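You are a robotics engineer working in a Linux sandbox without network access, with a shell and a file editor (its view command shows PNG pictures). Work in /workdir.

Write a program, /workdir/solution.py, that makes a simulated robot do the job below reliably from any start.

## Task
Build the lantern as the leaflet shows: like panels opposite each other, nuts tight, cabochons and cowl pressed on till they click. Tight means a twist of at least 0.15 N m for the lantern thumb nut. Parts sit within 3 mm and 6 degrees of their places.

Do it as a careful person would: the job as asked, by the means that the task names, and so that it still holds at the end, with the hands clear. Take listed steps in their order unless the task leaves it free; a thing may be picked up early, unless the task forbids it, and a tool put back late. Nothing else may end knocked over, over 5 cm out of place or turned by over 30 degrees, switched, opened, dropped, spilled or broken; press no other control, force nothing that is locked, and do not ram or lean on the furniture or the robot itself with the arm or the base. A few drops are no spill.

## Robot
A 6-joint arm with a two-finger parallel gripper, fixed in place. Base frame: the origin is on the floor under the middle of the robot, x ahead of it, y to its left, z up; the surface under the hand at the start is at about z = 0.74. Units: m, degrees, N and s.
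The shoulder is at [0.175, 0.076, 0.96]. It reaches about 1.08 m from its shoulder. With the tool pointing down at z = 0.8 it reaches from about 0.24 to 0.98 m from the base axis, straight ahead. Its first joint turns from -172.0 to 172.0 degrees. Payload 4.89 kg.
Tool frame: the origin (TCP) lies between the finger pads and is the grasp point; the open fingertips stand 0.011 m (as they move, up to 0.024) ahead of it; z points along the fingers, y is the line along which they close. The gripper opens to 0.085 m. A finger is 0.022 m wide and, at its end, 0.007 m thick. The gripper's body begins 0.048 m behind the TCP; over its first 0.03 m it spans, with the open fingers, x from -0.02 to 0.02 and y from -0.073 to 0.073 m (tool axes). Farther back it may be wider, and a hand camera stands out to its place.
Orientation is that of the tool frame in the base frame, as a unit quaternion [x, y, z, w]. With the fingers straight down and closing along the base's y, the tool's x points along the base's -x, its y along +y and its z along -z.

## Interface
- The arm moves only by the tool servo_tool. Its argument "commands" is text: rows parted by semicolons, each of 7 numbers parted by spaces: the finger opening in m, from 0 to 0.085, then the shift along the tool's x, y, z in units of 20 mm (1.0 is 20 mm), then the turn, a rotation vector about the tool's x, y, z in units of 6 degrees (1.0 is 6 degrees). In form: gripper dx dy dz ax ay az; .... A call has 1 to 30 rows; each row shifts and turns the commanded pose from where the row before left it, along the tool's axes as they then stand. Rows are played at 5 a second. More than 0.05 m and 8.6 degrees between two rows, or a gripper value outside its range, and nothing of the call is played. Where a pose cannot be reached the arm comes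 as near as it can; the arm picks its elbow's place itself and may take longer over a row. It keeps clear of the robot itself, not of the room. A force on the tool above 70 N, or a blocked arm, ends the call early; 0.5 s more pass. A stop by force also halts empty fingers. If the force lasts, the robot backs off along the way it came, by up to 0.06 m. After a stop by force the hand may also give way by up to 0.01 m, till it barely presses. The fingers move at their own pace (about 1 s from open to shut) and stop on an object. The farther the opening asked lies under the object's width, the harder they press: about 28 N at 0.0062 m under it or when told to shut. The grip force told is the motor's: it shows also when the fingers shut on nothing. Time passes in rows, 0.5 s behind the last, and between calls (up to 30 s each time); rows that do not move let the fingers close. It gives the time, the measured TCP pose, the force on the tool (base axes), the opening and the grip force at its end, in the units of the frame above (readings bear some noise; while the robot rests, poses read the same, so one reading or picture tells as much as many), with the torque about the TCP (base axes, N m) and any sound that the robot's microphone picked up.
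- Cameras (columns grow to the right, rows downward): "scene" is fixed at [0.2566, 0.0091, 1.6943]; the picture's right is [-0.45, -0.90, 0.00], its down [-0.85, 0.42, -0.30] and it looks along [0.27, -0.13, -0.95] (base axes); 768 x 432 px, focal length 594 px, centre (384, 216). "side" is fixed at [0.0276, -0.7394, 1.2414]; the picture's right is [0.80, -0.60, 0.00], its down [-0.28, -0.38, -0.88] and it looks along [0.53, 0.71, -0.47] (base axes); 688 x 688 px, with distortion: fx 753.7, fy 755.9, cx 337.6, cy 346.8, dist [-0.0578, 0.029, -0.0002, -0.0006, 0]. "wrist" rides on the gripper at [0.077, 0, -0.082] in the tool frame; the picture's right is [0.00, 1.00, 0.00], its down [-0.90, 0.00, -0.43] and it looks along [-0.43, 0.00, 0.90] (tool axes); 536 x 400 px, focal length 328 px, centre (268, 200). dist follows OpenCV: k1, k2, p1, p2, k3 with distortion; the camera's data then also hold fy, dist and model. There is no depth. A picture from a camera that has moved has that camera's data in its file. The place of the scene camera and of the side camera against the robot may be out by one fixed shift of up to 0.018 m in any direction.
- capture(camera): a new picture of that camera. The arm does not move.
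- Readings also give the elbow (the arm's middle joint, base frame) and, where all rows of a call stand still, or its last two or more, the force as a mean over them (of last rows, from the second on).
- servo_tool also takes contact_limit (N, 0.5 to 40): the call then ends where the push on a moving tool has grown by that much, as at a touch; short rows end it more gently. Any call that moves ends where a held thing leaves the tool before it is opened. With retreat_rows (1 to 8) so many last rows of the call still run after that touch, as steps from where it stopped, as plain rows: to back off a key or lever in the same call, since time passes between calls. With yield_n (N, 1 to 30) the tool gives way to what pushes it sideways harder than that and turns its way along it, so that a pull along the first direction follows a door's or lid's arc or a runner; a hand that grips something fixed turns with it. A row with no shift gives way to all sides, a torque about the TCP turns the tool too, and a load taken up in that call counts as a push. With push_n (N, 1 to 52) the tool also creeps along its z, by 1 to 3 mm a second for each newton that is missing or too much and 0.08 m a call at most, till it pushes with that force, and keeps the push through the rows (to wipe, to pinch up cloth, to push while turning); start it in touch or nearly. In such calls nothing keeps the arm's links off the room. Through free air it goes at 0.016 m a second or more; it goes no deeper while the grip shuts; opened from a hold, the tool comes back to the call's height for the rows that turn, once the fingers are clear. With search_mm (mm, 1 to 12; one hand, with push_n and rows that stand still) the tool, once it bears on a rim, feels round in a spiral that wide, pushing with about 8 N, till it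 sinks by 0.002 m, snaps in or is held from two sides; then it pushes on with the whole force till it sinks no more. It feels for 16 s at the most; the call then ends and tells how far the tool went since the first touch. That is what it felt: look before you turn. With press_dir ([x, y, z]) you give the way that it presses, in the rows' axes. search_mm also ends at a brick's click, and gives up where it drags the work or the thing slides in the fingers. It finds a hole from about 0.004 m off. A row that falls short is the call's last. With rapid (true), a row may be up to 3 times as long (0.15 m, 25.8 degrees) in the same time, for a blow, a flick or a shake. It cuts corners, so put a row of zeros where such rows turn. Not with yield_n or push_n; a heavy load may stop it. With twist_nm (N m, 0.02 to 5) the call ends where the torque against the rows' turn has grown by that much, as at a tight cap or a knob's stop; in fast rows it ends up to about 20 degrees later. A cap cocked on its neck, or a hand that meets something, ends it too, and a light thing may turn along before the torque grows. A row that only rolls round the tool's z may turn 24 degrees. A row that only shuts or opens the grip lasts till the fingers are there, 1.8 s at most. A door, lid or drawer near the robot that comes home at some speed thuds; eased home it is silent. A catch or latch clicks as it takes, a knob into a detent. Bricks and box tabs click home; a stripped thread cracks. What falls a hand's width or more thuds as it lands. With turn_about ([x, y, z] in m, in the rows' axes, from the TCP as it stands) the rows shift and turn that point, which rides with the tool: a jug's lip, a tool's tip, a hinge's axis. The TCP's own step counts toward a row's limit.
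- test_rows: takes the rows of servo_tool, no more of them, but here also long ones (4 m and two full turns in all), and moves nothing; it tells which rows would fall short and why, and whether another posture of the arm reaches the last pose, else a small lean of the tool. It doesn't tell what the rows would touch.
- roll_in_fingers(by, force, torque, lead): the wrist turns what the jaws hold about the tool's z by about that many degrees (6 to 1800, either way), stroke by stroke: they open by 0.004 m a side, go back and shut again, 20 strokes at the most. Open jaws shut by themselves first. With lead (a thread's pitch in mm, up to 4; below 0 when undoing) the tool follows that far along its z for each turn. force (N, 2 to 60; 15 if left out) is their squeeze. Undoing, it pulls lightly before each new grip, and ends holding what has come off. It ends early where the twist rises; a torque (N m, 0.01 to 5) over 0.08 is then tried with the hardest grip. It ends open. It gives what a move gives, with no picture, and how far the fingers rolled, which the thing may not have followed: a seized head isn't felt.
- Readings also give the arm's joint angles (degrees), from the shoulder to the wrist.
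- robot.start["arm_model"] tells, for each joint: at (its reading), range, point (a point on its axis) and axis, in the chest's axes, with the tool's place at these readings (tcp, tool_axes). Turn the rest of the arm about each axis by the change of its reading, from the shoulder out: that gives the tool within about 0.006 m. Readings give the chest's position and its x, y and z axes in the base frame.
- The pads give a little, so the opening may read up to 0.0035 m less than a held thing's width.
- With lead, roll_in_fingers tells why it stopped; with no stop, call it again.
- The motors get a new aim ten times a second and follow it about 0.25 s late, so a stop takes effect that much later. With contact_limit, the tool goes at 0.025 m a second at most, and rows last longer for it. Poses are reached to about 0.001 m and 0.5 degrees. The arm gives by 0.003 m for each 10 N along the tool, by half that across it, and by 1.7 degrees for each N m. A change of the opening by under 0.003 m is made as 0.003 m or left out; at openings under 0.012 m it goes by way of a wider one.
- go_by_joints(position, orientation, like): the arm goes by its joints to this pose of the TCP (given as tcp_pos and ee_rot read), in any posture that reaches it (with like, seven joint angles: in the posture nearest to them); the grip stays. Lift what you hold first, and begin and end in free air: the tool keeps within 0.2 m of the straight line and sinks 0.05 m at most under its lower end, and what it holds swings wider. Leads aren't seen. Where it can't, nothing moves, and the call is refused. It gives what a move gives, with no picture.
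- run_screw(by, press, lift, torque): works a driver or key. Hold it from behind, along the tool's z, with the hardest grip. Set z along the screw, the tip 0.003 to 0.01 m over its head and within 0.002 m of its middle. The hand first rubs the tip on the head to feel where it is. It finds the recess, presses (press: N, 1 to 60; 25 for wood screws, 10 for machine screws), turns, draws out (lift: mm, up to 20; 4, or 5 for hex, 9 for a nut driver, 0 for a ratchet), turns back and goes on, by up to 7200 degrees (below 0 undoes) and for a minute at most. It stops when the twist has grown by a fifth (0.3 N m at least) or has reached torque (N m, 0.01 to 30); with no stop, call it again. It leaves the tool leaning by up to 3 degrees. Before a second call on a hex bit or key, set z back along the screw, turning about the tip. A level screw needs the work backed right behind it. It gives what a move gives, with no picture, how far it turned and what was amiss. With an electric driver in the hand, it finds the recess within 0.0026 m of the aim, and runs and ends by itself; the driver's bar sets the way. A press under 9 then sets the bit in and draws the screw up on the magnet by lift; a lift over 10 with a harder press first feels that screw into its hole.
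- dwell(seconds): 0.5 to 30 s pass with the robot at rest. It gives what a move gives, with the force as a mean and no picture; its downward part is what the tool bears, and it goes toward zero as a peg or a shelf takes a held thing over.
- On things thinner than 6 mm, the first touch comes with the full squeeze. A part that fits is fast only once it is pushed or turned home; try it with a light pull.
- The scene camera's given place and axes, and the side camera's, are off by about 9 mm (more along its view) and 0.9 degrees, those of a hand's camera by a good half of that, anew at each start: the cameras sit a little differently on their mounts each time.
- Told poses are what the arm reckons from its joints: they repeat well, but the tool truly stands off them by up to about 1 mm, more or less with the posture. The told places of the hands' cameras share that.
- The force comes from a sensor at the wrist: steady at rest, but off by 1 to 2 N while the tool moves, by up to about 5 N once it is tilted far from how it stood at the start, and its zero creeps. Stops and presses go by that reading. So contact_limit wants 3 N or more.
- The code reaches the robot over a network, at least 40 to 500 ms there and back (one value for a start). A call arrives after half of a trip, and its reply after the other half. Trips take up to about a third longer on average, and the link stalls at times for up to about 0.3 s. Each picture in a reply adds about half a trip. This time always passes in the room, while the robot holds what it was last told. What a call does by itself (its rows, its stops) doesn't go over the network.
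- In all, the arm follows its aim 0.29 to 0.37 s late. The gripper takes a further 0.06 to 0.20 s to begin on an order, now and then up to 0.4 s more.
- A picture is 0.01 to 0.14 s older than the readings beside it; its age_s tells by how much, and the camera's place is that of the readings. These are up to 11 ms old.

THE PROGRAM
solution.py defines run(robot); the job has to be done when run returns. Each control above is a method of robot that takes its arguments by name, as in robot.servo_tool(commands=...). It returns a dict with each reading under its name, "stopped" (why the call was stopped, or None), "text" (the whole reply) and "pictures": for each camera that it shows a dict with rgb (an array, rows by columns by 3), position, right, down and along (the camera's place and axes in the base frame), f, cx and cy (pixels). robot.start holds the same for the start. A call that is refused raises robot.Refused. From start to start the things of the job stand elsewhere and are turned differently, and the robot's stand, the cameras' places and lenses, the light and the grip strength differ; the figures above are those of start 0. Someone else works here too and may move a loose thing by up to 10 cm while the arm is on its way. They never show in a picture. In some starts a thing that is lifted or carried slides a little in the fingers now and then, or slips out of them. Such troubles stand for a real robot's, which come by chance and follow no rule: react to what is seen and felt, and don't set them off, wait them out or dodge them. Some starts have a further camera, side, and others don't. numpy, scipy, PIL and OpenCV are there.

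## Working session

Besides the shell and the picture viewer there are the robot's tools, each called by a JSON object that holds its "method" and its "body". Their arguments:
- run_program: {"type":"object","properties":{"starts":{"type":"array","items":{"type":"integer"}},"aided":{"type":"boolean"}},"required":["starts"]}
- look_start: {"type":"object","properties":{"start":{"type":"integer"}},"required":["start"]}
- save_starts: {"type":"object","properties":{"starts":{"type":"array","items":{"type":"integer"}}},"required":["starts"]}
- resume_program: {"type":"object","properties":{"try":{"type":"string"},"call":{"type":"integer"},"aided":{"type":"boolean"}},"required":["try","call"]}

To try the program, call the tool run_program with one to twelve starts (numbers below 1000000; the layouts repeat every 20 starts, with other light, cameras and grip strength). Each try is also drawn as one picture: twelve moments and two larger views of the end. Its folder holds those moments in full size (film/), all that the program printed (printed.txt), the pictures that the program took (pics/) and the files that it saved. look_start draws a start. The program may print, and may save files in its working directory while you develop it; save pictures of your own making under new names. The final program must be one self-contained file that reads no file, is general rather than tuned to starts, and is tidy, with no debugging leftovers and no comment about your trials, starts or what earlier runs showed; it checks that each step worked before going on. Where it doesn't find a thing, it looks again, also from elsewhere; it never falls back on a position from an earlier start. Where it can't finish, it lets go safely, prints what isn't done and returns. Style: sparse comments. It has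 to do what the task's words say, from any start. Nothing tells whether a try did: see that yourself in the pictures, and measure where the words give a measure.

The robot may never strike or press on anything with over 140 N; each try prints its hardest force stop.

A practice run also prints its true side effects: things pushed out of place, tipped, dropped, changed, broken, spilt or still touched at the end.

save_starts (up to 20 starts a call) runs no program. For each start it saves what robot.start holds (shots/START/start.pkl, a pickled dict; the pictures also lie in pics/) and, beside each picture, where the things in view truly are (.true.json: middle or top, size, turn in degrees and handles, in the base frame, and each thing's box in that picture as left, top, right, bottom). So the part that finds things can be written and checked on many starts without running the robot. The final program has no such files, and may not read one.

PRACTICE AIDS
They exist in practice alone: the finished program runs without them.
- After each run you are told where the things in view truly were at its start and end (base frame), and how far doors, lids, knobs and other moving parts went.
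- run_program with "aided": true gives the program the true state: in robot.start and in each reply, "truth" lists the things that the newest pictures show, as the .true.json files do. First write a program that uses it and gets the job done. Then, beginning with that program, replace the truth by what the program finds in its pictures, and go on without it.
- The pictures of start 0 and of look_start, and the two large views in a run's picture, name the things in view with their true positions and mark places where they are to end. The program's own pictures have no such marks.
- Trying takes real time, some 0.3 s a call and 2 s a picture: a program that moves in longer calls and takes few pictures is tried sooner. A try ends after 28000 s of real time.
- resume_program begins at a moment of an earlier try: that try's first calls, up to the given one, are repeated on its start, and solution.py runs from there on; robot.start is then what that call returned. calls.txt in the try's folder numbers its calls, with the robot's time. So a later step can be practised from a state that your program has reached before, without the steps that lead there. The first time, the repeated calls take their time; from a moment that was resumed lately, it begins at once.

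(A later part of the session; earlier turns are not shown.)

```bash
cd /workdir/w; cat src/d_arm.py; sed -n 1,300p src/e_job.py
```

```text
# ---------------------------------------------------------------- the arm

GIVE = 0.4  # mm per N along the tool


class Setback(Exception):
    """A step did not work; it can be tried again."""


class Arm:
    """Moves the tool in the base frame, keeping track of the pose that it was last told."""

    def __init__(self, robot):
        self.robot = robot
        self.reading = robot.start
        self.mount = np.zeros(6)
        self.opening = min(85, self.width)
        self.clicked = False
        self.aim, self.aim_rot = self.pos, self.rot

    @property
    def pos(self):
        return 1000 * np.array(self.reading['tcp_pos'])

    @property
    def rot(self):
        return Rotation.from_quat(self.reading['ee_rot']).as_matrix()

    @property
    def width(self):
        return 1000 * self.reading['width']

    @property
    def force(self):
        return np.array(self.reading['ft_force'])

    def call(self, control, **arguments):
        try:
            return getattr(self.robot, control)(**arguments)
        except self.robot.Refused as refusal:
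            raise Setback(f'the robot refused: {refusal}') from refusal

    def play(self, rows, **options):
        """Plays rows of a shift and a turn, in the tool's axes. Returns why they were stopped, if they were."""
        for first in range(0, len(rows), 30):
            text = ';'.join(' '.join(f'{x:.5f}' for x in (self.opening / 1000, *row[:3] / 20, *row[3:] / 6))
                            for row in rows[first:first + 30])
            self.reading = self.call('servo_tool', commands=text, **options)
            heard = str(self.reading.get('heard'))
            self.clicked |= 'snap' in heard or 'click' in heard
            log('  heard', heard) if heard != 'None' else 0
            if self.reading['stopped']:
                return self.reading['stopped']
        return None

    def follow(self, legs, rot=None, still=1, **options):
        """Goes through legs of a place and a row length; the turn to rot is spread over the longest leg."""
        starts = [self.aim] + [np.asarray(pos, float) for pos, _ in legs]
        longest = np.argmax(norm(np.diff(starts, axis=0)))
        rows, now = [], self.aim_rot
        for i, (pos, step) in enumerate(legs):
            shift, spin = pos - starts[i], np.zeros(3)
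            if i == longest and rot is not None:
                spin = Rotation.from_matrix(now.T @ rot).as_rotvec(degrees=True)
            n = int(np.ceil(max(norm(shift) / step, norm(spin) / 8.4, 1) - 1e-6))
            for _ in range(n):
                rows.append(np.r_[shift @ now, spin] / n)
                now = now @ twist(spin / n)
        stopped = self.play(rows + [np.zeros(6)] * still, **options)
        if stopped and 'contact_limit' in options and rot is None:
            way = (starts[-1] - starts[0]) / (norm(starts[-1] - starts[0]) + 1e-9)
            self.aim = starts[0] + way * (way @ (self.pos - starts[0]))
            if norm(self.aim - self.pos) > 3:
                self.take_up()
        elif stopped:
            self.take_up()
        else:
            self.aim, self.aim_rot = starts[-1], now
        return stopped

    def take_up(self):
        self.aim, self.aim_rot = self.pos, self.rot

    def move(self, pos, rot=None, step=45, **options):
        """A move through free air. Its last row is short, which makes it end true."""
        pos = np.asarray(pos, float)
        for _ in range(2):
            way = pos - self.aim
            legs = [(pos - 2 * way / norm(way), step), (pos, step)] if norm(way) > 10 else [(pos, step)]
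            stopped = self.follow(legs, rot, **options)
            if stopped:
                raise Setback(stopped)
            if norm(self.pos - pos) < 2.5:
                self.aim = (self.aim + self.pos) / 2
                lag = Rotation.from_matrix(self.aim_rot.T @ self.rot).as_rotvec(degrees=True)
                self.aim_rot = self.aim_rot @ twist(lag / 2)
                return
            log('  MISSED', self.pos - pos, self.force)
            self.take_up()
            if norm(self.force) > 12:
                break
        raise Setback('the arm did not get there')

    def creep(self, pos, rot=None):
        """A move near things, which ends at a touch."""
        self.move(pos, rot, step=12, contact_limit=8)

    def push(self, force, **options):
        """Pushes along the fingers, then takes the load off the arm."""
        stopped = self.play([np.zeros(6)] * 8, push_n=force, **options)
        log('  pushed', force, options, self.pos - self.aim, self.force, 'snap' * self.clicked, (stopped or '')[:60])
        for _ in range(3):
            if self.force[2] > 4:
                self.play([np.r_[0, 0, -GIVE * (self.force[2] - 2), 0, 0, 0], np.zeros(6), np.zeros(6)])
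        self.take_up()

    def swing(self, pos, rot):
        """Like move, but wide turns are made upright and never through the end of the last joint's range."""
        (yaw, tilt), (new_yaw, new_tilt) = tool_angles(self.aim_rot), tool_angles(rot)
        if abs(new_yaw - yaw) > 20 and abs(tilt) > 25:
            self.move(self.aim, tool(yaw))
        if abs(new_yaw - yaw) > 170:
            self.move((self.aim + pos) / 2, tool((yaw + new_yaw) / 2))
        if abs(new_yaw - yaw) > 20 and abs(new_tilt) > 25:
            self.move(pos, tool(new_yaw))
        self.move(pos, rot)

    def set_opening(self, opening):
        self.opening = float(np.clip(opening, 0, 85))
        self.play([np.zeros(6)] * 2)

    def screw(self, torque):
        """Turns a nut down for a while. Returns whether the twist rose to the torque."""
        self.reading = self.call('roll_in_fingers', by=1440, force=15, torque=torque, lead=1.0)
        self.take_up()
        self.opening = min(85, self.width)
        log('  rolled', self.reading.get('fingers rolled'), self.reading['stopped'], self.pos, tool_angles(self.rot), self.reading['t'])
        return 'twist' in (self.reading['stopped'] or '')

    def look(self):
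        picture = self.call('capture', camera='wrist')['pictures']['wrist']
        log('look', round(self.width, 1))
        return View(picture, self.mount, Thing('hand', self.pos, self.rot, fingers(round(self.width))))


def tool_angles(rot):
    return np.degrees([np.arctan2(-rot[0, 1], rot[1, 1]), np.arctan2(rot[2, 0], -rot[2, 2])])


def wrist_fits(pos, rot, things):
    """Whether the arm reaches a tool pose with its wrist's links clear of the things."""
    centre = pos - 242 * rot[:, 2]
    out = (centre - SHOULDER)[:2]
    bearing = np.arctan2(out[1], out[0]) - np.arcsin(134 / max(140, norm(out)))
    side = np.array([-np.sin(bearing), np.cos(bearing), 0])
    back = np.cross(side, rot[:, 2])
    if norm(back) < 0.35:
        return False
    back /= norm(back)
    links = centre + np.array([(0, 0), (100, 0), (100, -65), (100, -130)]) @ [back, side]
    roll = np.degrees(np.arctan2(back @ rot[:, 1], back @ rot[:, 0]))
    return (abs(roll) < 160 and abs(tool_angles(rot)[0] + np.degrees(-bearing)) < 180
            and 200 < norm(links[-1] - SHOULDER) < 790 and all(t.distance(links).min() > 62 for t in things))


# ---------------------------------------------------------------- the job

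# width: between the pads; tips: the fingertips' height over the foot; waist: the height of the middle of the band
# that the pads hold; seat: the foot's height over the base plate; lead: how far over its seat it begins to go in;
# loose: how far over its seat it rests before it is fastened.
Fit = namedtuple('Fit', 'name width tips waist seat lead loose')
FITS = {'cup': Fit('candle cup', 44, 11.5, 15, 12, 10, 0),
        'light': Fit('tea light', 38, 9.5, 8, 24, 8, 0),
        'post': Fit('post', 16, 56, 66, -4, 103, 0),
        'panel': Fit('panel', 1.2, 57, 68, 0, 84, 0),
        'roof': Fit('roof', 42, 6, 14, 84, 15, 0),
        'nut': Fit('thumb nut', 24, 2, 9, 86, 13, 6),
        'cabochon': Fit('cabochon', 16, 5.5, 7, 86.5, 4, 1.4),
        'cowl': Fit('cowl', 48, 3, 9.5, 101.2, 6.5, 1.4)}
SYMMETRY = {'post': 90, 'panel': 180, 'roof': 90}
TILTS = (-55, 66)
TIGHT = 0.22  # N m
SLIDE = 26  # the most that a part can slide in the fingers and still be held
GRIPS = np.array([(aside, 0, depth) for depth in (10, 7, 5, 3.5, 2, 0.5) for aside in (0, -3.5, 3.5, -6.5, 6.5)])
FLOOR = Shape('green', [box(900, 900, -50, 0)])


def seat(kind, xy=(0, 0), yaw=0, metal=None):
    place = Thing(kind, [*xy, FITS[kind].seat], turn('z', yaw))
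    place.metal = metal
    return place


def leaflet_steps():
    steps = [seat('cup'), seat('light')] + [seat('post', c * ROD_PITCH) for c in CORNERS]
    steps += [seat('panel', SIDES[i] * ROD_PITCH, 90 * (i + 1), ('brass', 'copper')[i % 2]) for i in (0, 2, 1, 3)]
    steps += [seat('roof')] + [seat('nut', CORNERS[i] * ROD_PITCH) for i in (0, 2, 1, 3)]
    return steps + [seat('cabochon', s * RING_PITCH) for s in SIDES] + [seat('cowl')]


class Builder:
    def __init__(self, robot):
        self.arm = Arm(robot)
        self.bench = Bench()
        self.steps = leaflet_steps()
        self.held = self.held_width = self.taken_at = None
        self.last_seen, self.astray = np.zeros(3), False
        self.setbacks = 0

    # ---- getting about

    def obstacles(self, than=None):
        return self.bench.others(than) + self.bench.scenery

    def floor(self):
        return Thing('table', [500, 0, self.bench.table], None, FLOOR)

    def target(self, place):
        return place.carried_by(self.bench.base.pos, self.bench.base.rot)

    def in_hand(self):
        return self.held.carried_by(self.arm.pos, self.arm.rot)

    def cruising_height(self, rot):
        """The TCP height at which the hand and what it holds pass over everything."""
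        lowest = Thing('hand', np.zeros(3), rot, swept_hand(16, 85)).bottom
        if self.held:
            hanging = self.held.carried_by(np.zeros(3), rot)
            lowest = min(lowest, hanging.bottom - np.clip(hanging.top - lowest - 10, 0, 20))
        return max([t.top for t in self.bench.others()] + [self.bench.table]) + 14 - lowest

    def rise(self):
        arm = self.arm
        z = self.cruising_height(arm.aim_rot)
        if arm.aim[2] < z - 1:
            arm.move([*arm.aim[:2], z], step=25)

    def travel(self, pos, rot):
        """Goes over the things to pos, or to above it if it lies too low."""
        arm = self.arm
        self.rise()
        z = max(self.cruising_height(rot), self.cruising_height(DOWN))
        if arm.aim[2] < z - 4:
            arm.move([*arm.aim[:2], z])
        arm.swing(np.array([*pos[:2], max(z, pos[2])]), rot)

    def face(self, pos, rot):
        """Makes the turn to rot over the things, unless it is slight."""
        if abs(tool_angles(rot)[0] - tool_angles(self.arm.aim_rot)[0]) > 5:
            self.travel(pos, rot)

    def view_of(self, point, distance, yaw, tilt=0, aside=0):
        rot, scenery = tool(yaw, tilt), self.bench.scenery
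        pos = point - rot @ (CAMERA_AT + distance * CAMERA_ALONG + [0, aside, 0])
        for _ in range(20):
            if clearance(Thing('hand', pos, rot, swept_hand(85, 85)), scenery) > 25 and wrist_fits(pos, rot, scenery):
                break
            pos[:2] += 15 * np.sign(500 - norm(pos[:2])) * pos[:2] / norm(pos[:2])
        self.travel(pos, rot)
        return self.arm.look()

    def views_around(self, point, distance):
        self.arm.opening = 85
        yaws = (65, 0, -75) if tool_angles(self.arm.aim_rot)[0] > 0 else (-75, 0, 65)
        return [self.view_of(point, distance, yaw) for yaw in yaws]

    # ---- looking

    def sweep(self, shift):
        arm, views = self.arm, []
        arm.opening = 85
        height = self.bench.table + 340
        arm.move([*arm.aim[:2], height])
        stations = [(y + 45 * shift, (i + shift) % 2) for i, y in enumerate(range(-540, 200, 120))]
        for y, far in stations[::1 if arm.aim[1] < -200 else -1]:
            arm.swing(np.array([420 + 170 * far, y, height]), tool(0, 18 * far))
            views.append(arm.look())
        return views

    def find_base(self):
        for shift in range(3):
            views = self.sweep(shift)
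            base = self.bench.find_base(views)
            if base:
                return base, views
        raise Setback('the lantern base was not found')

    def survey(self):
        bench = self.bench
        bench.base, views = self.find_base()
        bench.scenery = find_leaflet(views, bench.table)
        views += [self.view_of(bench.base.pos + 30 * UP, *station) for station in (
            (270, 0, 20, 60), (230, 70, 0, -30), (230, 0, -14), (230, -80, 0, 30), (320, -110, 12))]
        bench.base = calibrate(bench.base, views)
        log('mount', self.arm.mount, bench.base.pos, heading(bench.base.rot))
        bench.table = bench.base.pos[2] - PLATE
        bench.scenery = find_leaflet(views, bench.table)
        bench.map_table(views)
        for kind in ('roof', 'post', 'panel', 'cowl', 'cup', 'light', 'nut', 'cabochon'):
            bench.take_stock(kind, views, self.missing(kind))
        posts = [t.pos for t in bench.loose if t.kind == 'post']
        if posts and bench.trays and self.missing('post') + self.missing('panel'):
            rack = min(bench.trays, key=lambda t: norm(t.pos - posts[0]))
            views = self.views_around(rack.pos + 30 * UP, 300)
            for kind in ('post', 'panel'):
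                bench.take_stock(kind, views, self.missing(kind))

    def missing(self, kind):
        return sum(s.kind == kind for s in self.steps) - sum(t.kind == kind for t in self.bench.loose)

    def part_for(self, place):
        """A loose part for the place. Looks round where one went missing and, if none is known, all over the table."""
        bench, kind = self.bench, place.kind
        if self.astray and self.missing(kind):
            views = self.views_around(np.array([*self.last_seen[:2], bench.table + TRAY]), 280)
            bench.take_stock(kind, views, self.missing(kind))
        self.astray = False
        for shift in range(4):
            parts = [t for t in bench.loose if t.kind == kind and t.metal == place.metal]
            if parts:
                return min(parts, key=lambda t: (t.tilt > 8, norm(t.pos - bench.base.pos)))
            if shift < 3:
                views = self.sweep(shift)
                bench.map_table(views)
                bench.take_stock(kind, views, self.missing(kind))
        raise Setback(f'no {FITS[kind].name} was found')

    def track_lantern(self, views, others=()):
        """Brings the lantern's pose up to date. Returns whether it is about where it was thought to be."""
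        bench = self.bench
        whole = bench.whole()
        others = [*others, *bench.loose, *bench.trays]
        if sum(len(view.edges_of(whole, others)[0]) for view in views) < 150:
            return True
        seen = refine(whole, views, others, [1, 1, 0, 0, 0, 1], (4, 2.5, 1.5, 1.2))
        edges = scan(seen, views, others, np.zeros((1, 3)))[0][0]
        log('  lantern', seen.pos, heading(seen.rot), (seen.pos - whole.pos)[:2], round(wrap(heading(seen.rot) - heading(whole.rot)), 2), round(edges, 2))
        if edges > 0.36:
            bench.base = bench.base.at(seen.pos, seen.rot)
        return edges > 0.36

    def find_lantern(self):
        """Finds the lantern again after it has been moved."""
        bench, arm = self.bench, self.arm
        whole, shifts = bench.whole(), grid(120, 2.5)
        views = [self.view_of(whole.pos + 40 * UP, 380, yaw) for yaw in (-40, 0, 40)]
        others = [self.held.carried_by(view.hand.pos, view.hand.rot) for view in views if self.held]
        guesses = [whole.at(whole.pos, turn('z', a) @ whole.rot) for a in range(-45, 45, 3)]
        best = max(((edges.max(), guess.at(guess.pos + shifts[edges.argmax()])) for guess in guesses
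                    for edges in scan(guess, views, bench.loose + others, shifts)[:1]), key=lambda b: b[0])[1]
        bench.base = bench.base.at(best.pos, best.rot)
        if not self.track_lantern(views, others):
            bench.base = bench.base.at(whole.pos, whole.rot)
            raise Setback('the lantern was not found')

    def part_at(self, place, views):
        """The part that the views show at the place or a little over it, if any."""
        part, rises = self.target(place), np.arange(-1, min(FITS[place.kind].lead, SLIDE) + 2, 0.5)
        merits = merit(*scan(part, views, self.bench.others(), rises[:, None] * UP)[:2]) - 0.002 * rises
        log('  in place', rises[merits.argmax()], round(merits.max(), 2), round(merits[2], 2))
        return part.at(part.pos + rises[merits.argmax()] * UP) if merits.max() > 0.3 else None

    def inspect(self, place):
        """Looks at the place from one side, and from all round if that leaves a doubt."""
        arm, target = self.arm, self.target(place)
        arm.opening = max(arm.opening, 60)
        rot = tool(tool_angles(arm.aim_rot)[0])
        self.travel([*target.pos[:2], target.top + 75] + rot @ [10, 45, 0], rot)
        views = [arm.look()]
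        part = self.part_at(place, views) if self.track_lantern(views, [target]) else None
        if part and self.is_seated(part, place):
            return part
        views = self.views_around(target.middle, 220)
        if not self.track_lantern(views):
            self.find_lantern()
        return self.part_at(place, views)

    def is_seated(self, part, place):
        return part.pos[2] - self.target(place).pos[2] < (4 if part.kind == 'panel' else 2.5)

    def confirm(self, part, views):
        """Brings a loose part's pose up to date."""
        bench = self.bench
        others = bench.others(part)
        guesses = [part.at(part.pos, turn('z', a) @ part.rot) for a in (range(-24, 25, 6) if part.kind == 'post' else [0])]
        seen = bench.settle(best_of(guesses, views, others, grid(4, 0.8))[0], views, others)
        good = min(score(seen, [view], others) for view in views)
        log('  confirm', part.kind, seen.pos, seen.pos - part.pos, round(seen.tilt, 1), round(wrap(heading(seen.rot), 90), 1), round(good, 2))
        if good < 0.36:
            self.lose(part, 'is not where it was')
        if part in bench.loose:
            seen = bench.way_up(seen, views, others)
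        part.pos, part.rot = seen.pos, seen.rot
        if part.tilt > 8:
            raise Setback(f'the {FITS[part.kind].name} does not stand upright')

    def miss(self, part):
        """Notes that the part has to be looked for again, around where it was."""
        if part in self.bench.loose:
            self.bench.loose.remove(part)
        self.last_seen, self.astray = part.pos, True

    def lose(self, part, why):
        self.miss(part)
        raise Setback(f'the {FITS[part.kind].name} {why}')

    # ---- taking

    def grasps(self, part):
        """Ways to take an upright part from above, as the hand's pose and opening, best first."""
        fit = FITS[part.kind]
        if part.kind in TALL:
            yaws, waist = wrap(heading(part.rot) + np.arange(0, 360, SYMMETRY[part.kind])), 5
        else:
            yaws, waist = range(-165, 166, 15), fit.waist
        tips = max([part.pos[2] + fit.tips] + [t.top + 1.6 for t in self.bench.trays if t.distance(part.pos[None])[0] < 2])
        pos = np.array([*part.world(waist * UP)[:2], tips + tip_reach(fit.width)])
        obstacles = [t for t in self.obstacles(part) if t.top > tips - 1]
        found = []
        for yaw, spare in product(yaws, (12,) if part.kind == 'panel' else (12, 6)):
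            rot = tool(yaw)
            lean = abs(part.rot[:, 2] @ rot) * (part.top - part.pos[2])
            opening = round(fit.width + spare + 2 * lean[1])
            room = clearance(Thing('hand', pos, rot, swept_hand(fit.width, opening)), obstacles)
            if room > 1 and wrist_fits(pos, rot, self.bench.scenery):
                cost = abs(yaw - wrap(heading(self.bench.base.rot), 90)) / 30 - min(room, 7) - spare / 5 + lean[0]
                found.append((cost, pos, rot, opening))
        return [g[1:] for g in sorted(found, key=lambda g: g[0])]

    def close_on(self, part, pos, width, tolerance):
        """Lowers the open hand from just over a part to pos and grips."""
        arm, opening = self.arm, self.arm.opening
        if arm.follow([(pos + 5 * UP, 5), (pos, 2.5)], contact_limit=6):
            self.lose(part, 'was in the way of the fingers')
        log('  at grasp', arm.pos - pos, tool_angles(arm.rot), opening)
        arm.set_opening(width - 16)
        if not max(0.5, width - 3 * tolerance) < arm.width < width + tolerance:
            log('  width', arm.width)
            arm.set_opening(opening)
            self.lose(part, 'did not come between the fingers')
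        self.held, self.held_width = part.seen_from(arm.pos, arm.rot), arm.width
        self.taken_at = pos, arm.aim_rot
        if part in self.bench.loose:
            self.bench.loose.remove(part)

    def pick(self, part):
        arm, fit = self.arm, FITS[part.kind]

        def plan():
            grasps = self.grasps(part)
            if not grasps:
                raise Setback(f'there is no room to take the {fit.name}')
            arm.opening = grasps[0][2]
            return grasps[0][:2]

        pos, rot = plan()
        above = part.top + 10 + tip_reach(fit.width)
        views = []
        # A panel seen edge on tells little, so it is looked at from either side.
        for station in [(20, 55, 0), (20, -55, 0)] if part.kind == 'panel' else [(0, 0, -70)]:
            self.travel(pos + rot @ station, rot)
            views.append(arm.look())
        self.confirm(part, views)
        pos, rot = plan()
        if part.kind == 'panel':
```

```bash
cd /workdir/w; sed -n 300,630p src/e_job.py; cat src/z_dev.py; cat dev2.py ann.py mm.py t17.py mkres.py
```

```text
        if part.kind == 'panel':
            self.travel(pos, rot)
        else:
            self.face(pos, rot)
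            arm.creep([*pos[:2], above], rot)
            self.confirm(part, views + [arm.look()])
            pos, rot = plan()
            self.face(pos, rot)
        arm.creep([*pos[:2], above - 4], rot)
        self.close_on(part, pos, fit.width, 1.3)
        self.square_up()

    def square_up(self):
        """The closing pads centre a part and set its faces along them."""
        part = self.held
        x = part.world(FITS[part.kind].waist * UP)[0]
        self.held = part.at([x, 0, part.pos[2]], DOWN @ turn('z', heading(DOWN @ part.rot) * (part.kind == 'roof')))
        log('  held', self.held.pos, self.arm.width, self.arm.reading['grasp_force'])

    def lift(self):
        self.arm.move(self.arm.aim + 14 * UP, step=5, contact_limit=12)
        self.rise()

    def holding(self):
        return self.held is not None and max(0.5, self.held_width - 6, self.arm.opening) < self.arm.width < self.held_width + 4

    def check_hold(self, view):
        """Finds out whether the held part is still there, and how far it has slid."""
        if not self.holding():
            self.lose(self.in_hand(), 'left the fingers')
        if self.held.kind == 'panel':
            return
        part, others, slides = self.in_hand(), self.bench.others(), np.arange(-3, SLIDE, 0.5)
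        edges = scan(part, [view], others, -slides[:, None] * UP)[0]
        slide = slides[edges.argmax()]
        log('  hold', round(edges[6], 2), slide, round(edges.max(), 2))
        if abs(slide) > 1.6 and edges.max() > edges[slides == 0][0] + 0.05:
            part = refine(part.at(part.pos - slide * UP), [view], others, [0.1, 0.1, 2, 0, 0, 0])
            self.held = part.seen_from(self.arm.pos, self.arm.rot)
            log('  SLID', self.held.pos)

    def let_go(self):
        arm = self.arm
        if arm.opening < arm.width + 1:
            arm.set_opening(arm.width + 9)
        self.held = None
        arm.move(arm.aim + 30 * UP, step=10)

    def set_down(self, pos, rot):
        arm = self.arm
        self.travel(pos, rot)
        arm.follow([(pos + 8 * UP, 5), (pos - 3 * UP, 1.5)], contact_limit=4)
        self.miss(self.in_hand())
        log('  set down', self.last_seen, tool_angles(rot), arm.pos - pos, arm.width)
        self.let_go()

    # ---- parts that lie badly

    def turns(self, part):
        """Ways to hold and turn a part, as the hand's yaw and its tilt before and after, best first."""
        axis, options = part.rot[:, 2], []
        rests = [t for t in (0, *LOOKS[part.kind][2]) if t == 0 or t < part.tilt - 15]
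        first, step = (heading(part.rot), 90) if part.kind in TALL else (np.degrees(np.arctan2(axis[1], axis[0])), 15)
        for yaw in wrap(first + np.arange(0, 360, step)):
            across = tool(yaw)[:, 1]
            askew = np.degrees(np.arcsin(min(1, abs(across @ axis))))
            lean = np.degrees(np.arctan2(np.cross(UP, axis) @ across, axis[2]))
            tilts = {*range(-54, 64, 9), TILTS[1], np.clip(round(lean), *TILTS)}
            ends = {*tilts, *np.clip([round(tilt - lean) for tilt in tilts], *TILTS)}
            for tilt, end in product(tilts, ends):
                costs = [200 + min(askew, 90 - askew) / 3] if end == tilt else []
                for rest in rests if askew < 7 else []:
                    short = abs(abs(wrap(lean + end - tilt)) - rest)
                    # The cup can't stand on its peg, so it has to come upright in an upright hand.
                    if part.kind == 'cup' and rest == 0 and (end or short > 4):
                        continue
                    if short < (4 if part.kind == 'post' else 18):
                        costs.append(rest + short)
                if costs:
                    options.append((min(costs) + abs(tilt) / 8 + abs(end) / 8 + abs(yaw) / 30, yaw, tilt, end))
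        return [option[1:] for option in sorted(options)]

    def turning_grasps(self, part):
        """Ways to take a part that is tipped or hemmed in, with the tilt at which to set it down, best first."""
        waist, obstacles = part.world(FITS[part.kind].waist * UP), self.obstacles(part) + [self.floor()]
        for yaw, tilt, end in self.turns(part):
            rot, after = tool(yaw, tilt), tool(0, end)
            span = (part.world(part.shape.corners) - waist) @ rot[:, 1]
            width = round(np.ptp(span))
            if width > 76 or not wrist_fits(waist, rot, obstacles):
                continue
            middle = waist + rot @ [0, (span.max() + span.min()) / 2, -tip_reach(width)]
            hand = Thing('hand', middle, rot, swept_hand(width, width + 8))
            turned = part.seen_from(middle, rot).carried_by(middle, after)
            # The fingers have to stay off the table, both in taking the part and in setting it down.
            gaps = np.minimum(hand.bottom - part.bottom + GRIPS @ rot[2],
                              hand.at(middle, after).bottom - turned.bottom + GRIPS @ after[2])
            for shift in GRIPS[gaps > 1] if (gaps > 1).any() and clearance(hand, obstacles) > -6 else []:
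                if clearance(hand.at(middle + rot @ shift), obstacles) > 1:
                    log('  turning', round(part.tilt), yaw, tilt, end, shift, width)
                    yield middle + rot @ shift, rot, width, end
                    break

    def free_spot(self, tilt):
        """The hand's pose that sets the held part down on a bare piece of the table."""
        bench, margin = self.bench, self.held.shape.reach + 38
        # A part that stays tipped is best taken again when it lies crosswise.
        yaws = sorted(range(-120, 121, 30), key=lambda yaw: abs(yaw) / 200 + abs(tool(yaw, tilt) @ self.held.rot)[0, 2])
        cells = FIELD[::8, ::8][bench.elbow_room[::8, ::8] > margin]
        for xy in cells[np.argsort(norm(cells - self.arm.aim[:2]) + abs(norm(cells) - 520))]:
            if any(t.distance(np.array([[*xy, t.bottom + 4]]))[0] < margin for t in self.obstacles()):
                continue
            for yaw in yaws:
                rot = tool(yaw, tilt)
                part = self.held.carried_by(np.zeros(3), rot)
                pos = np.array([*(xy - part.middle[:2]), bench.table - part.bottom])
                behind = pos[:2] - np.outer([70, 140, 210], rot[:2, 2])
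                index = ((behind - FIELD[0, 0]) / CELL).astype(int).clip(0, np.array(FIELD.shape[:2]) - 1)
                if (bench.elbow_room[index[:, 0], index[:, 1]].min() > 25
                        and wrist_fits(pos, rot, self.obstacles() + [self.floor()])
                        and clearance(Thing('hand', pos, rot, swept_hand(16, 85)), self.obstacles()) > 12):
                    return pos, rot
        raise Setback('there is no free spot on the table')

    def stand_up(self, part):
        """Moves a part to a free spot, turned as near to upright as one grip allows. An upright cup is kept in hand."""
        arm, bench = self.arm, self.bench
        views = self.views_around(part.middle, 200)
        bench.loose.remove(part)
        seen, good = bench.identify(part.kind, part.middle[:2], views, bench.others(), 6)
        log('  close look', seen and seen.pos, seen and seen.tilt, good)
        if good < 0.36:
            self.lose(part, 'is not where it was')
        seen = foot_towards(seen, self.last_seen)
        seen.metal = part.metal
        bench.loose.append(seen)
        if seen.tilt < 8 and self.grasps(seen):
            return
        # After a setback another grasp is tried.
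        grasps = list(islice(self.turning_grasps(seen), self.setbacks + 1))
        if not grasps:
            raise Setback(f'there is no room to take the {FITS[part.kind].name}')
        pos, rot, width, end = grasps[-1]
        arm.opening = width + 8
        self.travel(pos, rot)
        arm.creep(pos + (seen.top - seen.bottom + 8) * UP, rot)
        self.close_on(seen, pos, width, 4)
        if seen.kind == 'cup' and self.held.carried_by(pos, DOWN).tilt < 8:
            self.square_up()
        else:
            self.lift()
            self.set_down(*self.free_spot(end))

    def fetch(self, place):
        for _ in range(6):
            part = self.part_for(place)
            if part.tilt > 8 or not self.grasps(part):
                self.stand_up(part)
            else:
                self.pick(part)
            if self.held:
                return self.lift()
        raise Setback(f'the {FITS[place.kind].name} would not stand upright')

    # ---- putting in

    def pose_for(self, place):
        """The hand's pose that puts the held part at its place."""
        target, width = self.target(place), FITS[place.kind].width
        if place.kind in SYMMETRY:
            yaws = tool_angles(target.rot @ self.held.rot.T)[0] + np.arange(0, 360, SYMMETRY[place.kind])
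        else:
            yaws = heading(target.rot) + np.arange(0, 360, 45)
        found = []
        for yaw in wrap(yaws):
            rot = tool(yaw)
            pos = target.pos - rot @ self.held.pos
            hand = Thing('hand', pos, rot, swept_hand(width, width + 9))
            room = clearance(hand, [t for t in self.obstacles() if t.top > hand.bottom - 1])
            cost = abs(yaw - tool_angles(self.arm.aim_rot)[0]) / 45 + abs(yaw) / 90 - min(room, 10)
            found.append((cost + 50 * (not wrist_fits(pos, rot, self.bench.scenery)), pos, rot))
        return min(found, key=lambda f: f[0])[1:]

    def height_over(self, place):
        return self.in_hand().pos[2] - self.target(place).pos[2]

    def bring(self, place):
        """Brings the held part to just over its place."""
        arm, fit = self.arm, FITS[place.kind]
        for _ in range(3):
            pos, rot = self.pose_for(place)
            self.travel(pos + (fit.lead + 23) * UP, rot)
            view = arm.look()
            self.check_hold(view)
            if self.track_lantern([view], [self.in_hand()]):
                break
            self.find_lantern()
        pos, rot = self.pose_for(place)
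        self.face(pos, rot)
        arm.creep(pos + (fit.lead + (24 if place.kind == 'panel' else 6)) * UP, rot)
        log('  over', arm.pos - pos, tool_angles(rot))

    def lower(self, place):
        """Lowers the held part till it touches, slowly where it goes in and where it comes to rest."""
        arm, fit = self.arm, FITS[place.kind]
        last = height = self.height_over(place)
        legs, end, xy = [], fit.loose - 3, arm.aim[:2]
        for z, step in ((fit.lead + 3, 3), (fit.lead - 5, 1.5), (fit.loose + 7, 5), (end, 1.5)):
            if max(z, end) < last - 0.5:
                last = max(z, end)
                legs.append((np.array([*xy, arm.pos[2] - height + last]), step))
        stopped = arm.follow(legs, contact_limit=6) if legs else None
        log('  lowered', round(self.height_over(place), 1), arm.pos[:2] - xy, arm.force, (stopped or '')[:50])

    def has_arrived(self, place):
        fit = FITS[place.kind]
        if not self.holding():
            self.lose(self.in_hand(), 'left the fingers')
        if self.height_over(place) > fit.loose + 1.8:
            self.check_hold(self.arm.look())
        return self.height_over(place) < fit.loose + 1.8

    def insert(self, place):
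        for _ in range(3):
            self.lower(place)
            # How far a panel has slid can't be seen in the hand; it is judged once the hand is off it.
            if self.has_arrived(place) or place.kind == 'panel' and self.height_over(place) < SLIDE and not self.setbacks:
                return
            self.arm.push(8, search_mm=3)
        if not self.has_arrived(place) and not (place.kind == 'panel' and self.height_over(place) < SLIDE):
            raise Setback(f'the {FITS[place.kind].name} did not go in')

    def tighten(self):
        if not any(self.arm.screw(TIGHT) for _ in range(4)):
            raise Setback('the thumb nut did not come tight')

    def press(self, place):
        """Presses the part in the grip and, if it doesn't click so, with the shut fingertips on its top."""
        arm, part = self.arm, self.in_hand()
        arm.push(17)
        if arm.clicked:
            return
        self.let_go()
        touch = np.array([*part.pos[:2], part.top + tip_reach(0)])
        arm.move(touch + 7 * UP)
        arm.set_opening(0)
        arm.follow([(touch - 4 * UP, 1.5)], contact_limit=5)
        for force in (15, 21, 30):
            arm.push(force)
            if arm.clicked:
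                return
        raise Setback(f'the {FITS[place.kind].name} did not click')

    # ---- the whole

    def recover(self):
        """Backs the hand out. A part that turns out to be stuck is let go, not pulled."""
        arm = self.arm
        if self.held and not self.holding():
            self.miss(self.in_hand())
            self.held = None
        arm.move(arm.aim + 3 * UP)
        if arm.follow([(arm.aim + 15 * UP, 3)], contact_limit=8) and self.held:
            self.let_go()
        self.rise()

    def fit(self, place):
        """Does one step. After a setback it goes on from whatever it then finds at the place."""
        self.setbacks, self.arm.clicked = 0, False
        tried = fastened = upset = False
        for _ in range(9):
            try:
                if upset:
                    self.recover()
                    upset = False
                part = self.inspect(place) if tried and not self.held else None
                if part and self.is_seated(part, place) and (fastened or not FITS[place.kind].loose):
                    return
                if part:
                    self.pick(part)
                else:
                    if tried and not self.held:
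                        self.miss(self.target(place))
                        tried = False
                    if not self.held:
                        self.fetch(place)
                    self.bring(place)
                tried, fastened = True, False
                self.insert(place)
                if place.kind == 'nut':
                    self.tighten()
                elif FITS[place.kind].loose:
                    self.press(place)
                fastened = True
                self.let_go()
            except Setback as setback:
                print('Setback:', setback)
                log('SETBACK', setback, self.arm.reading['t'], self.arm.pos, self.arm.width)
                self.setbacks += 1
                upset = True
        raise Setback(f'the {FITS[place.kind].name} could not be fitted')

    def build(self):
        self.survey()
        while self.steps:
            log('==', self.steps[0].kind, self.arm.reading['t'])
            self.fit(self.steps[0])
            self.bench.fitted.append(self.steps.pop(0))

    def withdraw(self):
        """Puts a held part back where it was taken and clears the hand."""
        self.recover()
        if self.held:
            self.set_down(*self.taken_at)
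        self.rise()


def run(robot):
    builder = Builder(robot)
    for stage in (builder.build, builder.withdraw):
        try:
            stage()
        except Setback as setback:
            print('Stopped:', setback)
    left = [FITS[step.kind].name for step in builder.steps]
    print('Not fitted: ' + ', '.join(left) if left else 'The lantern is built.')


def log(*a):
    np.set_printoptions(suppress=True, linewidth=200)
    with open('log.txt', 'a') as f:
        print(*[np.round(x, 2) if isinstance(x, (np.ndarray, np.floating, float)) else x for x in a], file=f)
import json,os,re,subprocess
exec(open('/workdir/w/dev.py').read())
for f in sorted(glob.glob('/workdir/w/src/[d-e]_*.py')): exec(compile(open(f).read(),f,'exec'))
def log(*a): print(*[np.round(x, 2) if isinstance(x, (np.ndarray, np.floating, float)) else x for x in a])
def runlog(run): return subprocess.run(['python','/workdir/w/ann.py',run],capture_output=True,text=True).stdout.splitlines()
def nums(s): return np.array([float(x) for x in re.findall(r'-?\d+\.?\d*(?:e-?\d+)?',s)])
def runmount(run):
    for l in runlog(run):
        if l.startswith('mount'): n=nums(l); return n[:6],Thing('base',n[6:9],turn('z',n[9]))
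def pview(run,num,mount,width):
    f=f'/workdir/runs/{run}/pics/{num}_wrist'
    p=json.load(open(f+'.json')); p['rgb']=cv2.imread(f+'.png')[:,:,::-1].copy()
    A=np.array([p[k] for k in ('right','down','along')]).T
    T=np.array([[0,1,0],[-0.903,0,-0.43],[-0.43,0,0.903]]).T
    rot=Rotation.from_matrix(A@np.linalg.inv(T)).as_matrix()
    hand=Thing('hand',1000*np.array(p['position'])-rot@CAMERA_AT,rot,fingers(round(width)))
    v=View(p,mount,hand); v.rgb=p['rgb']; v.tag=str(num); return v
def looks(run):
    return [(l.split('#')[1],float(l.split()[1])) for l in runlog(run) if l.startswith('look')]
# ann.py run [from-pattern] : prints the log with picture file names
import sys,glob,os
r='/workdir/runs/'+sys.argv[1]
pics=sorted(glob.glob(r+'/pics/*_wrist.png'),key=lambda f:int(os.path.basename(f).split('_')[0]))
pics=[p for p in pics if not os.path.basename(p).startswith('000')]
k=0
for l in open(r+'/log.txt'):
    l=l.rstrip()
    if l.startswith('look'):
        l+=' #'+(os.path.basename(pics[k]).split('_')[0] if k<len(pics) else '?'); k+=1
    print(l[:200])
import sys,cv2,numpy as np
# mm.py out scale cols files...   (file may be name:x0,y0,x1,y1)
out,s,c=sys.argv[1],float(sys.argv[2]),int(sys.argv[3])
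ims=[]
for f in sys.argv[4:]:
    n,_,b=f.partition(':'); im=cv2.imread(n)
    if b: x0,y0,x1,y1=map(int,b.split(',')); im=im[y0:y1,x0:x1]
    ims.append(cv2.resize(im,None,fx=s,fy=s,interpolation=cv2.INTER_CUBIC if s>=1 else cv2.INTER_AREA))
h=max(i.shape[0] for i in ims);w=max(i.shape[1] for i in ims)
ims=[cv2.copyMakeBorder(i,0,h-i.shape[0],0,w-i.shape[1],0) for i in ims]
while len(ims)%c: ims.append(np.zeros_like(ims[0]))
cv2.imwrite(out,np.vstack([np.hstack(ims[k:k+c]) for k in range(0,len(ims),c)]))
exec(open('/workdir/w/dev2.py').read())
run='015_start36'
mount,base=runmount(run)
B=Builder.__new__(Builder); B.bench=b=Bench(); B.steps=leaflet_steps(); B.held=None; B.setbacks=0
L=dict(looks(run))
vs=[pview(run,n,mount,w) for n,w in looks(run)[:12]]
b.base=base; b.table=base.pos[2]-14; b.scenery=find_leaflet(vs,b.table); b.map_table(vs)
b.take_stock('panel',vs,4)
b.fitted=B.steps[:2]+B.steps[2:5]
for ns in (['255','257','259'],['195','198','200','202'],['206','208','210','212','214','216','218'],['222','224','226','228','230','232','234']):
    V=[pview(run,n,mount,L[n]) for n in ns]
    t=time.time(); print(b.toppled('post',V)); b.take_stock('post',V,1); print(time.time()-t)
    for p in [t for t in b.loose if t.kind=='post']:
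        print(p.middle,p.rot[:,2]); b.loose.remove(p)
        if ns[0]=='255': mont([draw(v,[p],3,(p.middle,80)) for v in V],3)
# mkres.py RUN NFIT NSTEPS [code]: dev harness that goes on from step NFIT
import sys,re
run,nfit,n=sys.argv[1],int(sys.argv[2]),int(sys.argv[3]); code=sys.argv[4] if len(sys.argv)>4 else 'pass'
l=[l for l in open(f'/workdir/runs/{run}/log.txt') if l.startswith('mount')][0]
v=[float(x) for x in re.findall(r'-?\d+\.?\d*',l)]
open('x_res.py','w').write(f'''

def run(robot):
    B = Builder(robot); arm = B.arm; b = B.bench
    arm.mount[:] = {v[:6]}
    b.base = Thing('base', {v[6:9]}, turn('z', {v[9]})); b.table = b.base.pos[2] - PLATE
    b.fitted, B.steps = B.steps[:{nfit}], B.steps[{nfit}:]
    arm.move([*arm.aim[:2], 960])
    views = B.sweep(0)
    b.scenery = find_leaflet(views, b.table)
    views += B.sweep(1)
    b.map_table(views)
    for kind in ('roof', 'post', 'panel', 'cowl', 'cup', 'light', 'nut', 'cabochon'):
        b.take_stock(kind, views, B.missing(kind))
    {code}
    try:
        for _ in range({n}):
            log('==', B.steps[0].kind, arm.reading['t'])
            B.fit(B.steps[0]); b.fitted.append(B.steps.pop(0))
    except Setback as s:
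        print('Stopped', s); B.withdraw()
''')
```

```bash
cd /workdir/w; cat dev.py; ls /workdir/runs; python ann.py 018_start41 | sed -n 1,90p
```

```text
import pickle,glob,time,sys,functools
import numpy as np
np.set_printoptions(precision=2,suppress=True,linewidth=200)
for f in sorted(glob.glob('/workdir/w/src/[a-c]_*.py')): exec(compile(open(f).read(),f,'exec'))
def load(r): return {e['tag']:e for e in pickle.load(open(f'/workdir/runs/{r}/log.pkl','rb'))}
RUNS=[r.split('/')[-1] for r in sorted(glob.glob('/workdir/runs/00[89]_*'))]
def mkview(e,mount):
    w=e['w']*1000; hand=Thing('hand',1000*np.array(e['p']),Rotation.from_quat(e['q']).as_matrix(),fingers(round(w)))
    v=View(e['pic'],mount,hand); v.rgb=e['pic']['rgb']; v.tag=e['tag']; v.truth=e.get('truth'); return v
def draw(v,things,s=3,crop=None,others=(),hand=False,gamma=.7):
    im=cv2.resize(v.rgb[:,:,::-1],None,fx=s,fy=s,interpolation=cv2.INTER_CUBIC); im=(255*(im/255.)**gamma).astype('u1')
    for t in things:
        P,uv,n=v.edges_of(t,[o for o in others if o is not t])
        if not len(P): continue
        a=v.agreement(uv,n)
        for p,q in zip(uv,a): cv2.circle(im,tuple(((p+.5)*s-.5).round().astype(int)),1 if s>2 else 0,(0,255,0) if q>.3 else (0,0,255),-1)
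    if hand:
        for p in v.project(v.hand.outline(v.camera()[0])[0]): cv2.circle(im,tuple(((p+.5)*s-.5).round().astype(int)),1,(255,255,0),-1)
    if crop is not None:
        if isinstance(crop,tuple) and len(crop)==2:
            c=v.project(crop[0]).round().astype(int); h=crop[1]; im=cv2.copyMakeBorder(im,*[600*s]*4,0); c=c.clip(-300,800)+600; im=im[(c[1]-h)*s:(c[1]+h)*s,(c[0]-h)*s:(c[0]+h)*s]
        else: im=im[crop[1]*s:crop[3]*s,crop[0]*s:crop[2]*s]
    im=im.copy(); cv2.putText(im,v.tag,(3,12),0,.4,(0,255,255)); return im
def mont(ims,c,fn='/workdir/w/a.png'):
    h=max(i.shape[0] for i in ims);w=max(i.shape[1] for i in ims)
    ims=[cv2.copyMakeBorder(i,0,h-i.shape[0],0,w-i.shape[1],0) for i in ims]
    while len(ims)%c: ims.append(np.zeros_like(ims[0]))
    cv2.imwrite(fn,np.vstack([np.hstack(ims[k:k+c]) for k in range(0,len(ims),c)]))
def classim(v):
    im=np.full(v.rgb.shape,128,'u1')
    for k,c in dict(green=(0,90,0),wood=(120,170,210),black=(0,0,0),copper=(0,60,255),brass=(0,255,255),white=(255,255,255),blue=(255,0,0)).items(): im[v.colours[k]>0]=c
    return im
KIND={'lantern base':'base','candle cup':'cup','tea light':'light','grooved post':'post','lantern roof':'roof','lantern thumb nut':'nut','resin cabochon':'cabochon'}
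def true_things(truth):
    out=[]
    for t in truth:
        k=KIND.get(t['name'],'panel'); z=1000*t['foot_top_z'][0]+(14 if k=='base' else 0)
        th=Thing(k,[*1000*np.array(t['centre'][:2]),z],turn('z',t['yaw'])); th.true=t; out.append(th)
    return out
002_start0
003_start0
004_start0
005_start0
006_start0
007_start0
008_start1
008_start2
008_start3
008_start4
008_start5
008_start6
009_start10
009_start11
009_start12
009_start13
009_start15
009_start19
009_start21
009_start7
009_start8
009_start9
010_start0
010_start1
010_start3
011_start0
011_start15
011_start2
012_start0
012_start15
012_start2
013_start15
014_start0
014_start15
014_start2
015_start23
015_start24
015_start25
015_start26
015_start27
015_start28
015_start29
015_start30
015_start34
015_start36
015_start37
015_start38
016_start34
017_start36
018_start27
018_start28
018_start30
018_start31
018_start32
018_start33
018_start34
018_start35
018_start39
018_start40
018_start41
018_start42
look 85.3 #003
look 85.3 #006
look 85.3 #008
look 85.3 #011
look 85.3 #013
look 85.3 #016
look 85.3 #018
look 85.3 #021
look 85.3 #023
look 85.3 #026
look 85.3 #028
look 85.3 #031
mount [ 2.13  1.18  2.89  0.35 -0.19 -0.27] [ 585.84 -226.71  753.92] 65.08
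  found roof [ 639.44 -406.04  753.69] 0 0.72 99
  found post [644.94 -66.21 743.75] 0 0.7 99
  found post [655.03  40.97 743.77] 0 0.69 108
  found post [660.36  96.03 743.8 ] 0 0.67 55
  found post [649.99 -12.29 743.81] 0 0.66 53
  found panel [499.67 -29.44 743.72] 2 0.81 99
  found panel [509.52  84.21 743.84] 2 0.78 114
  found panel [578.82  78.29 743.82] 1 0.73 70
  found panel [569.72 -35.51 743.93] 2 0.66 70
  found cowl [ 526.12 -536.43  753.94] 0 0.63 99
  found cup [ 596.87 -531.83  743.9 ] 0 0.7 99
  found light [ 676.27 -530.83  753.93] 0 0.82 99
  way up 0.19
  way up 0.19
  way up 0.17
  way up 0.22
  found nut [ 527.87 -362.13  753.15] 0 0.74 99
  found nut [ 455.17 -456.81  753.85] 0 0.73 119
  found nut [ 529.75 -415.99  753.42] 0 0.73 54
  found nut [ 531.55 -470.03  753.55] 0 0.7 54
  found cabochon [ 471.25 -402.27  753.83] 0 0.76 99
  found cabochon [ 455.78 -498.46  753.78] 0 0.75 97
  found cabochon [ 499.02 -456.47  753.79] 0 0.75 60
  found cabochon [ 458.83 -568.74  753.89] 0 0.7 70
== cup 39.6
look 56.4 #034
  confirm cup [ 597.47 -533.47  743.84] [ 0.6  -1.63 -0.05] 0.0 2.1 0.6
look 56.4 #037
  confirm cup [ 597.47 -533.48  743.83] [ 0.   -0.02 -0.02] 0.0 2.1 0.6
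  at grasp [-0.07  0.28  0.1 ] [-30.27   0.03] 56
  held [-0.26  0.   34.07] 43.9 44.9
look 43.9 #046
  hold 0.58 -0.5 0.58
  lantern [ 586.05 -226.72  753.92] 65.03 [ 0.21 -0.01] -0.05 0.67
  over [ 0.49  0.01 15.91] [-24.97   0.  ]
  lowered -0.3 [-0.36 -0.3 ] [-0.4  0.   0.7] stopped in row 14: the force on the tool changed b
look 59.8 #055
  lantern [ 586.07 -226.94  753.92] 65.0 [ 0.02 -0.23] -0.03 0.7
  in place 0.0 0.66 0.66
== light 107.4
look 50.0 #058
  confirm light [ 675.69 -530.83  753.97] [-0.57 -0.    0.04] 0.0 0.0 0.16
SETBACK the tea light is not where it was 111.0 [ 676.1 -531.1  890.9] 50.0
look 84.7 #063
look 84.7 #065
look 84.7 #068
look 84.7 #071
look 84.7 #074
look 84.7 #076
look 84.7 #078
look 84.7 #081
look 84.7 #083
look 84.7 #085
  found light [ 676.14 -530.51  753.92] 0 0.83 99
look 50.0 #088
  confirm light [ 675.93 -530.92  753.99] [-0.21 -0.42  0.07] 0.0 0.0 0.16
SETBACK the tea light is not where it was 156.3 [ 675.1 -531.3  891.2] 50.0
look 84.7 #092
look 84.7 #095
look 84.7 #097
look 84.7 #101
look 84.7 #103
look 84.7 #105
look 84.7 #107
look 84.7 #110
look 84.7 #112
look 84.7 #114
  found light [ 676.13 -530.77  753.94] 0 0.82 99
look 50.0 #117
  confirm light [ 675.83 -530.55  753.98] [-0.3   0.22  0.04] 0.0 0.0 0.16
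SETBACK the tea light is not where it was 202.2 [ 676.5 -530.3  889.9] 50.0
look 84.7 #121
look 84.7 #123
look 84.7 #126
look 84.7 #129
look 84.7 #131
look 84.7 #134
```

```bash
cd /workdir/w; R=/workdir/runs; python mm.py a.png 0.95 3 $R/018_start41/pics/058_wrist.png $R/018_start42/pics/219_wrist.png $R/018_start42/pics/221_wrist.png $R/018_start41/pics/088_wrist.png $R/018_start31/pics/219_wrist.png $R/018_start31/pics/221_wrist.png
```

```text
(no output)
```

View /workdir/w/a.png

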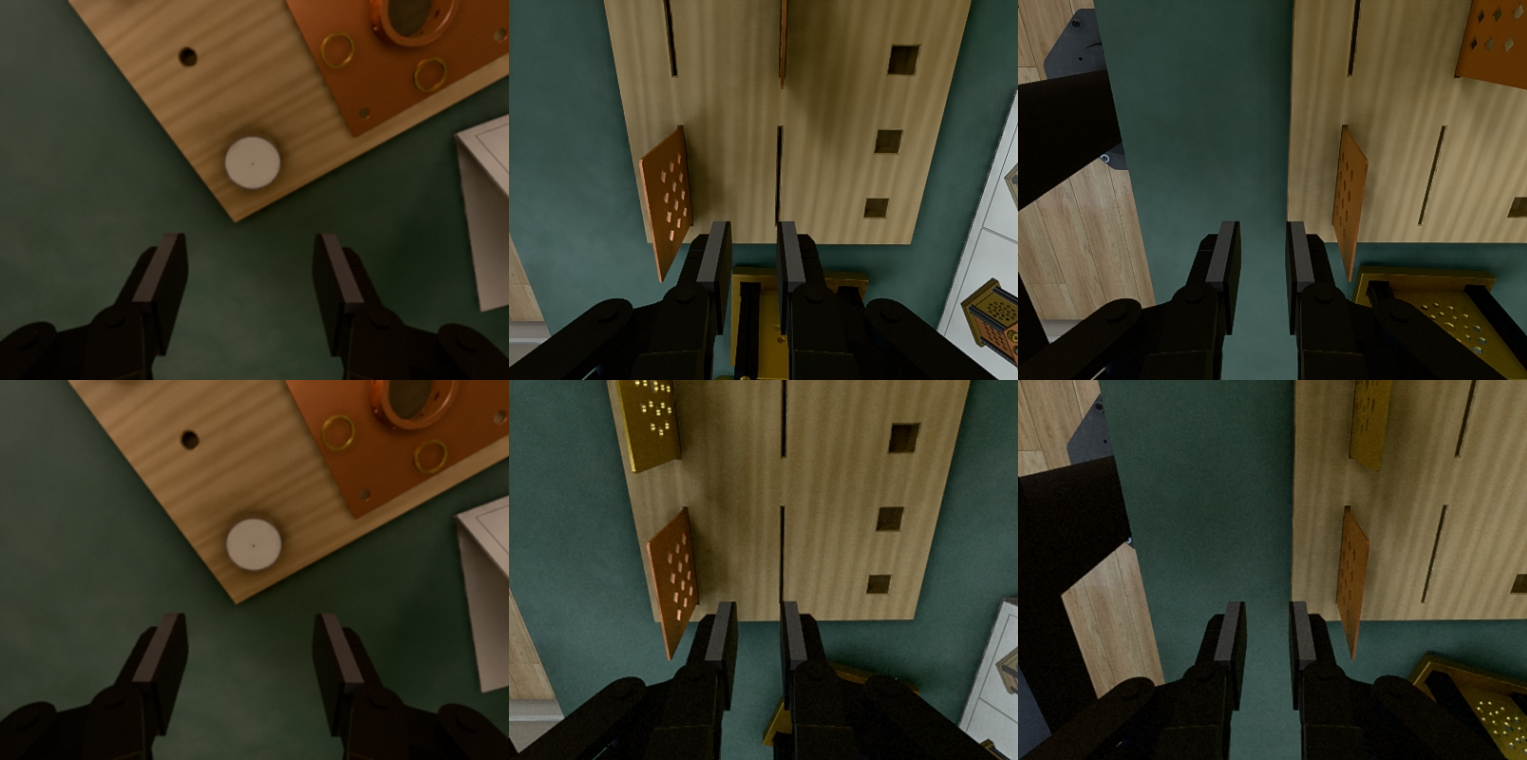

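```bash
cd /workdir/w; R=/workdir/runs; python - <<'E'
import cv2,glob,numpy as np,os
runs=sorted(glob.glob('/workdir/runs/015_*')+glob.glob('/workdir/runs/018_*'))
runs=[r for r in runs if os.path.basename(r) not in('015_start27','015_start28','015_start30','015_start34')]
ims=[]
for r in runs:
    pics=sorted(glob.glob(r+'/pics/*_wrist.png'),key=lambda f:int(os.path.basename(f).split('_')[0]))
    pics=[p for p in pics if not os.path.basename(p).startswith('000')]
    for k in (1,12):
        im=cv2.resize(cv2.imread(pics[k]),None,fx=.37,fy=.37,interpolation=cv2.INTER_AREA)
        cv2.putText(im,os.path.basename(r)[9:],(3,12),0,.4,(0,255,255)); ims.append(im)
print(len(ims))
cv2.imwrite('a.png',np.vstack([np.hstack(ims[k:k+8]) for k in range(0,len(ims),8)]))
E
ls $R/018_start41/ $R/018_start41/pics | head -30; cat $R/018_start41/pics/058_wrist.json; ls /workdir/shots | head -30
```

```text
40
/workdir/runs/018_start41/:
calls.txt
film
film.png
log.txt
pics
printed.txt
solution.py

/workdir/runs/018_start41/pics:
000_scene.json
000_scene.png
000_side.json
000_side.png
000_wrist.json
000_wrist.png
003_wrist.json
003_wrist.png
006_wrist.json
006_wrist.png
008_wrist.json
008_wrist.png
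011_wrist.json
011_wrist.png
013_wrist.json
013_wrist.png
016_wrist.json
016_wrist.png
018_wrist.json
018_wrist.png
{"position": [0.6096, -0.4923, 0.9726], "right": [0.5001, 0.866, -0.0015], "down": [0.7822, -0.451, 0.4298], "along": [0.3716, -0.216, -0.9029], "f": 327.8, "cx": 268.0, "cy": 200.0, "age_s": 0.04}0
1
10
11
12
13
14
15
16
17
18
19
2
3
4
5
6
7
8
9
```

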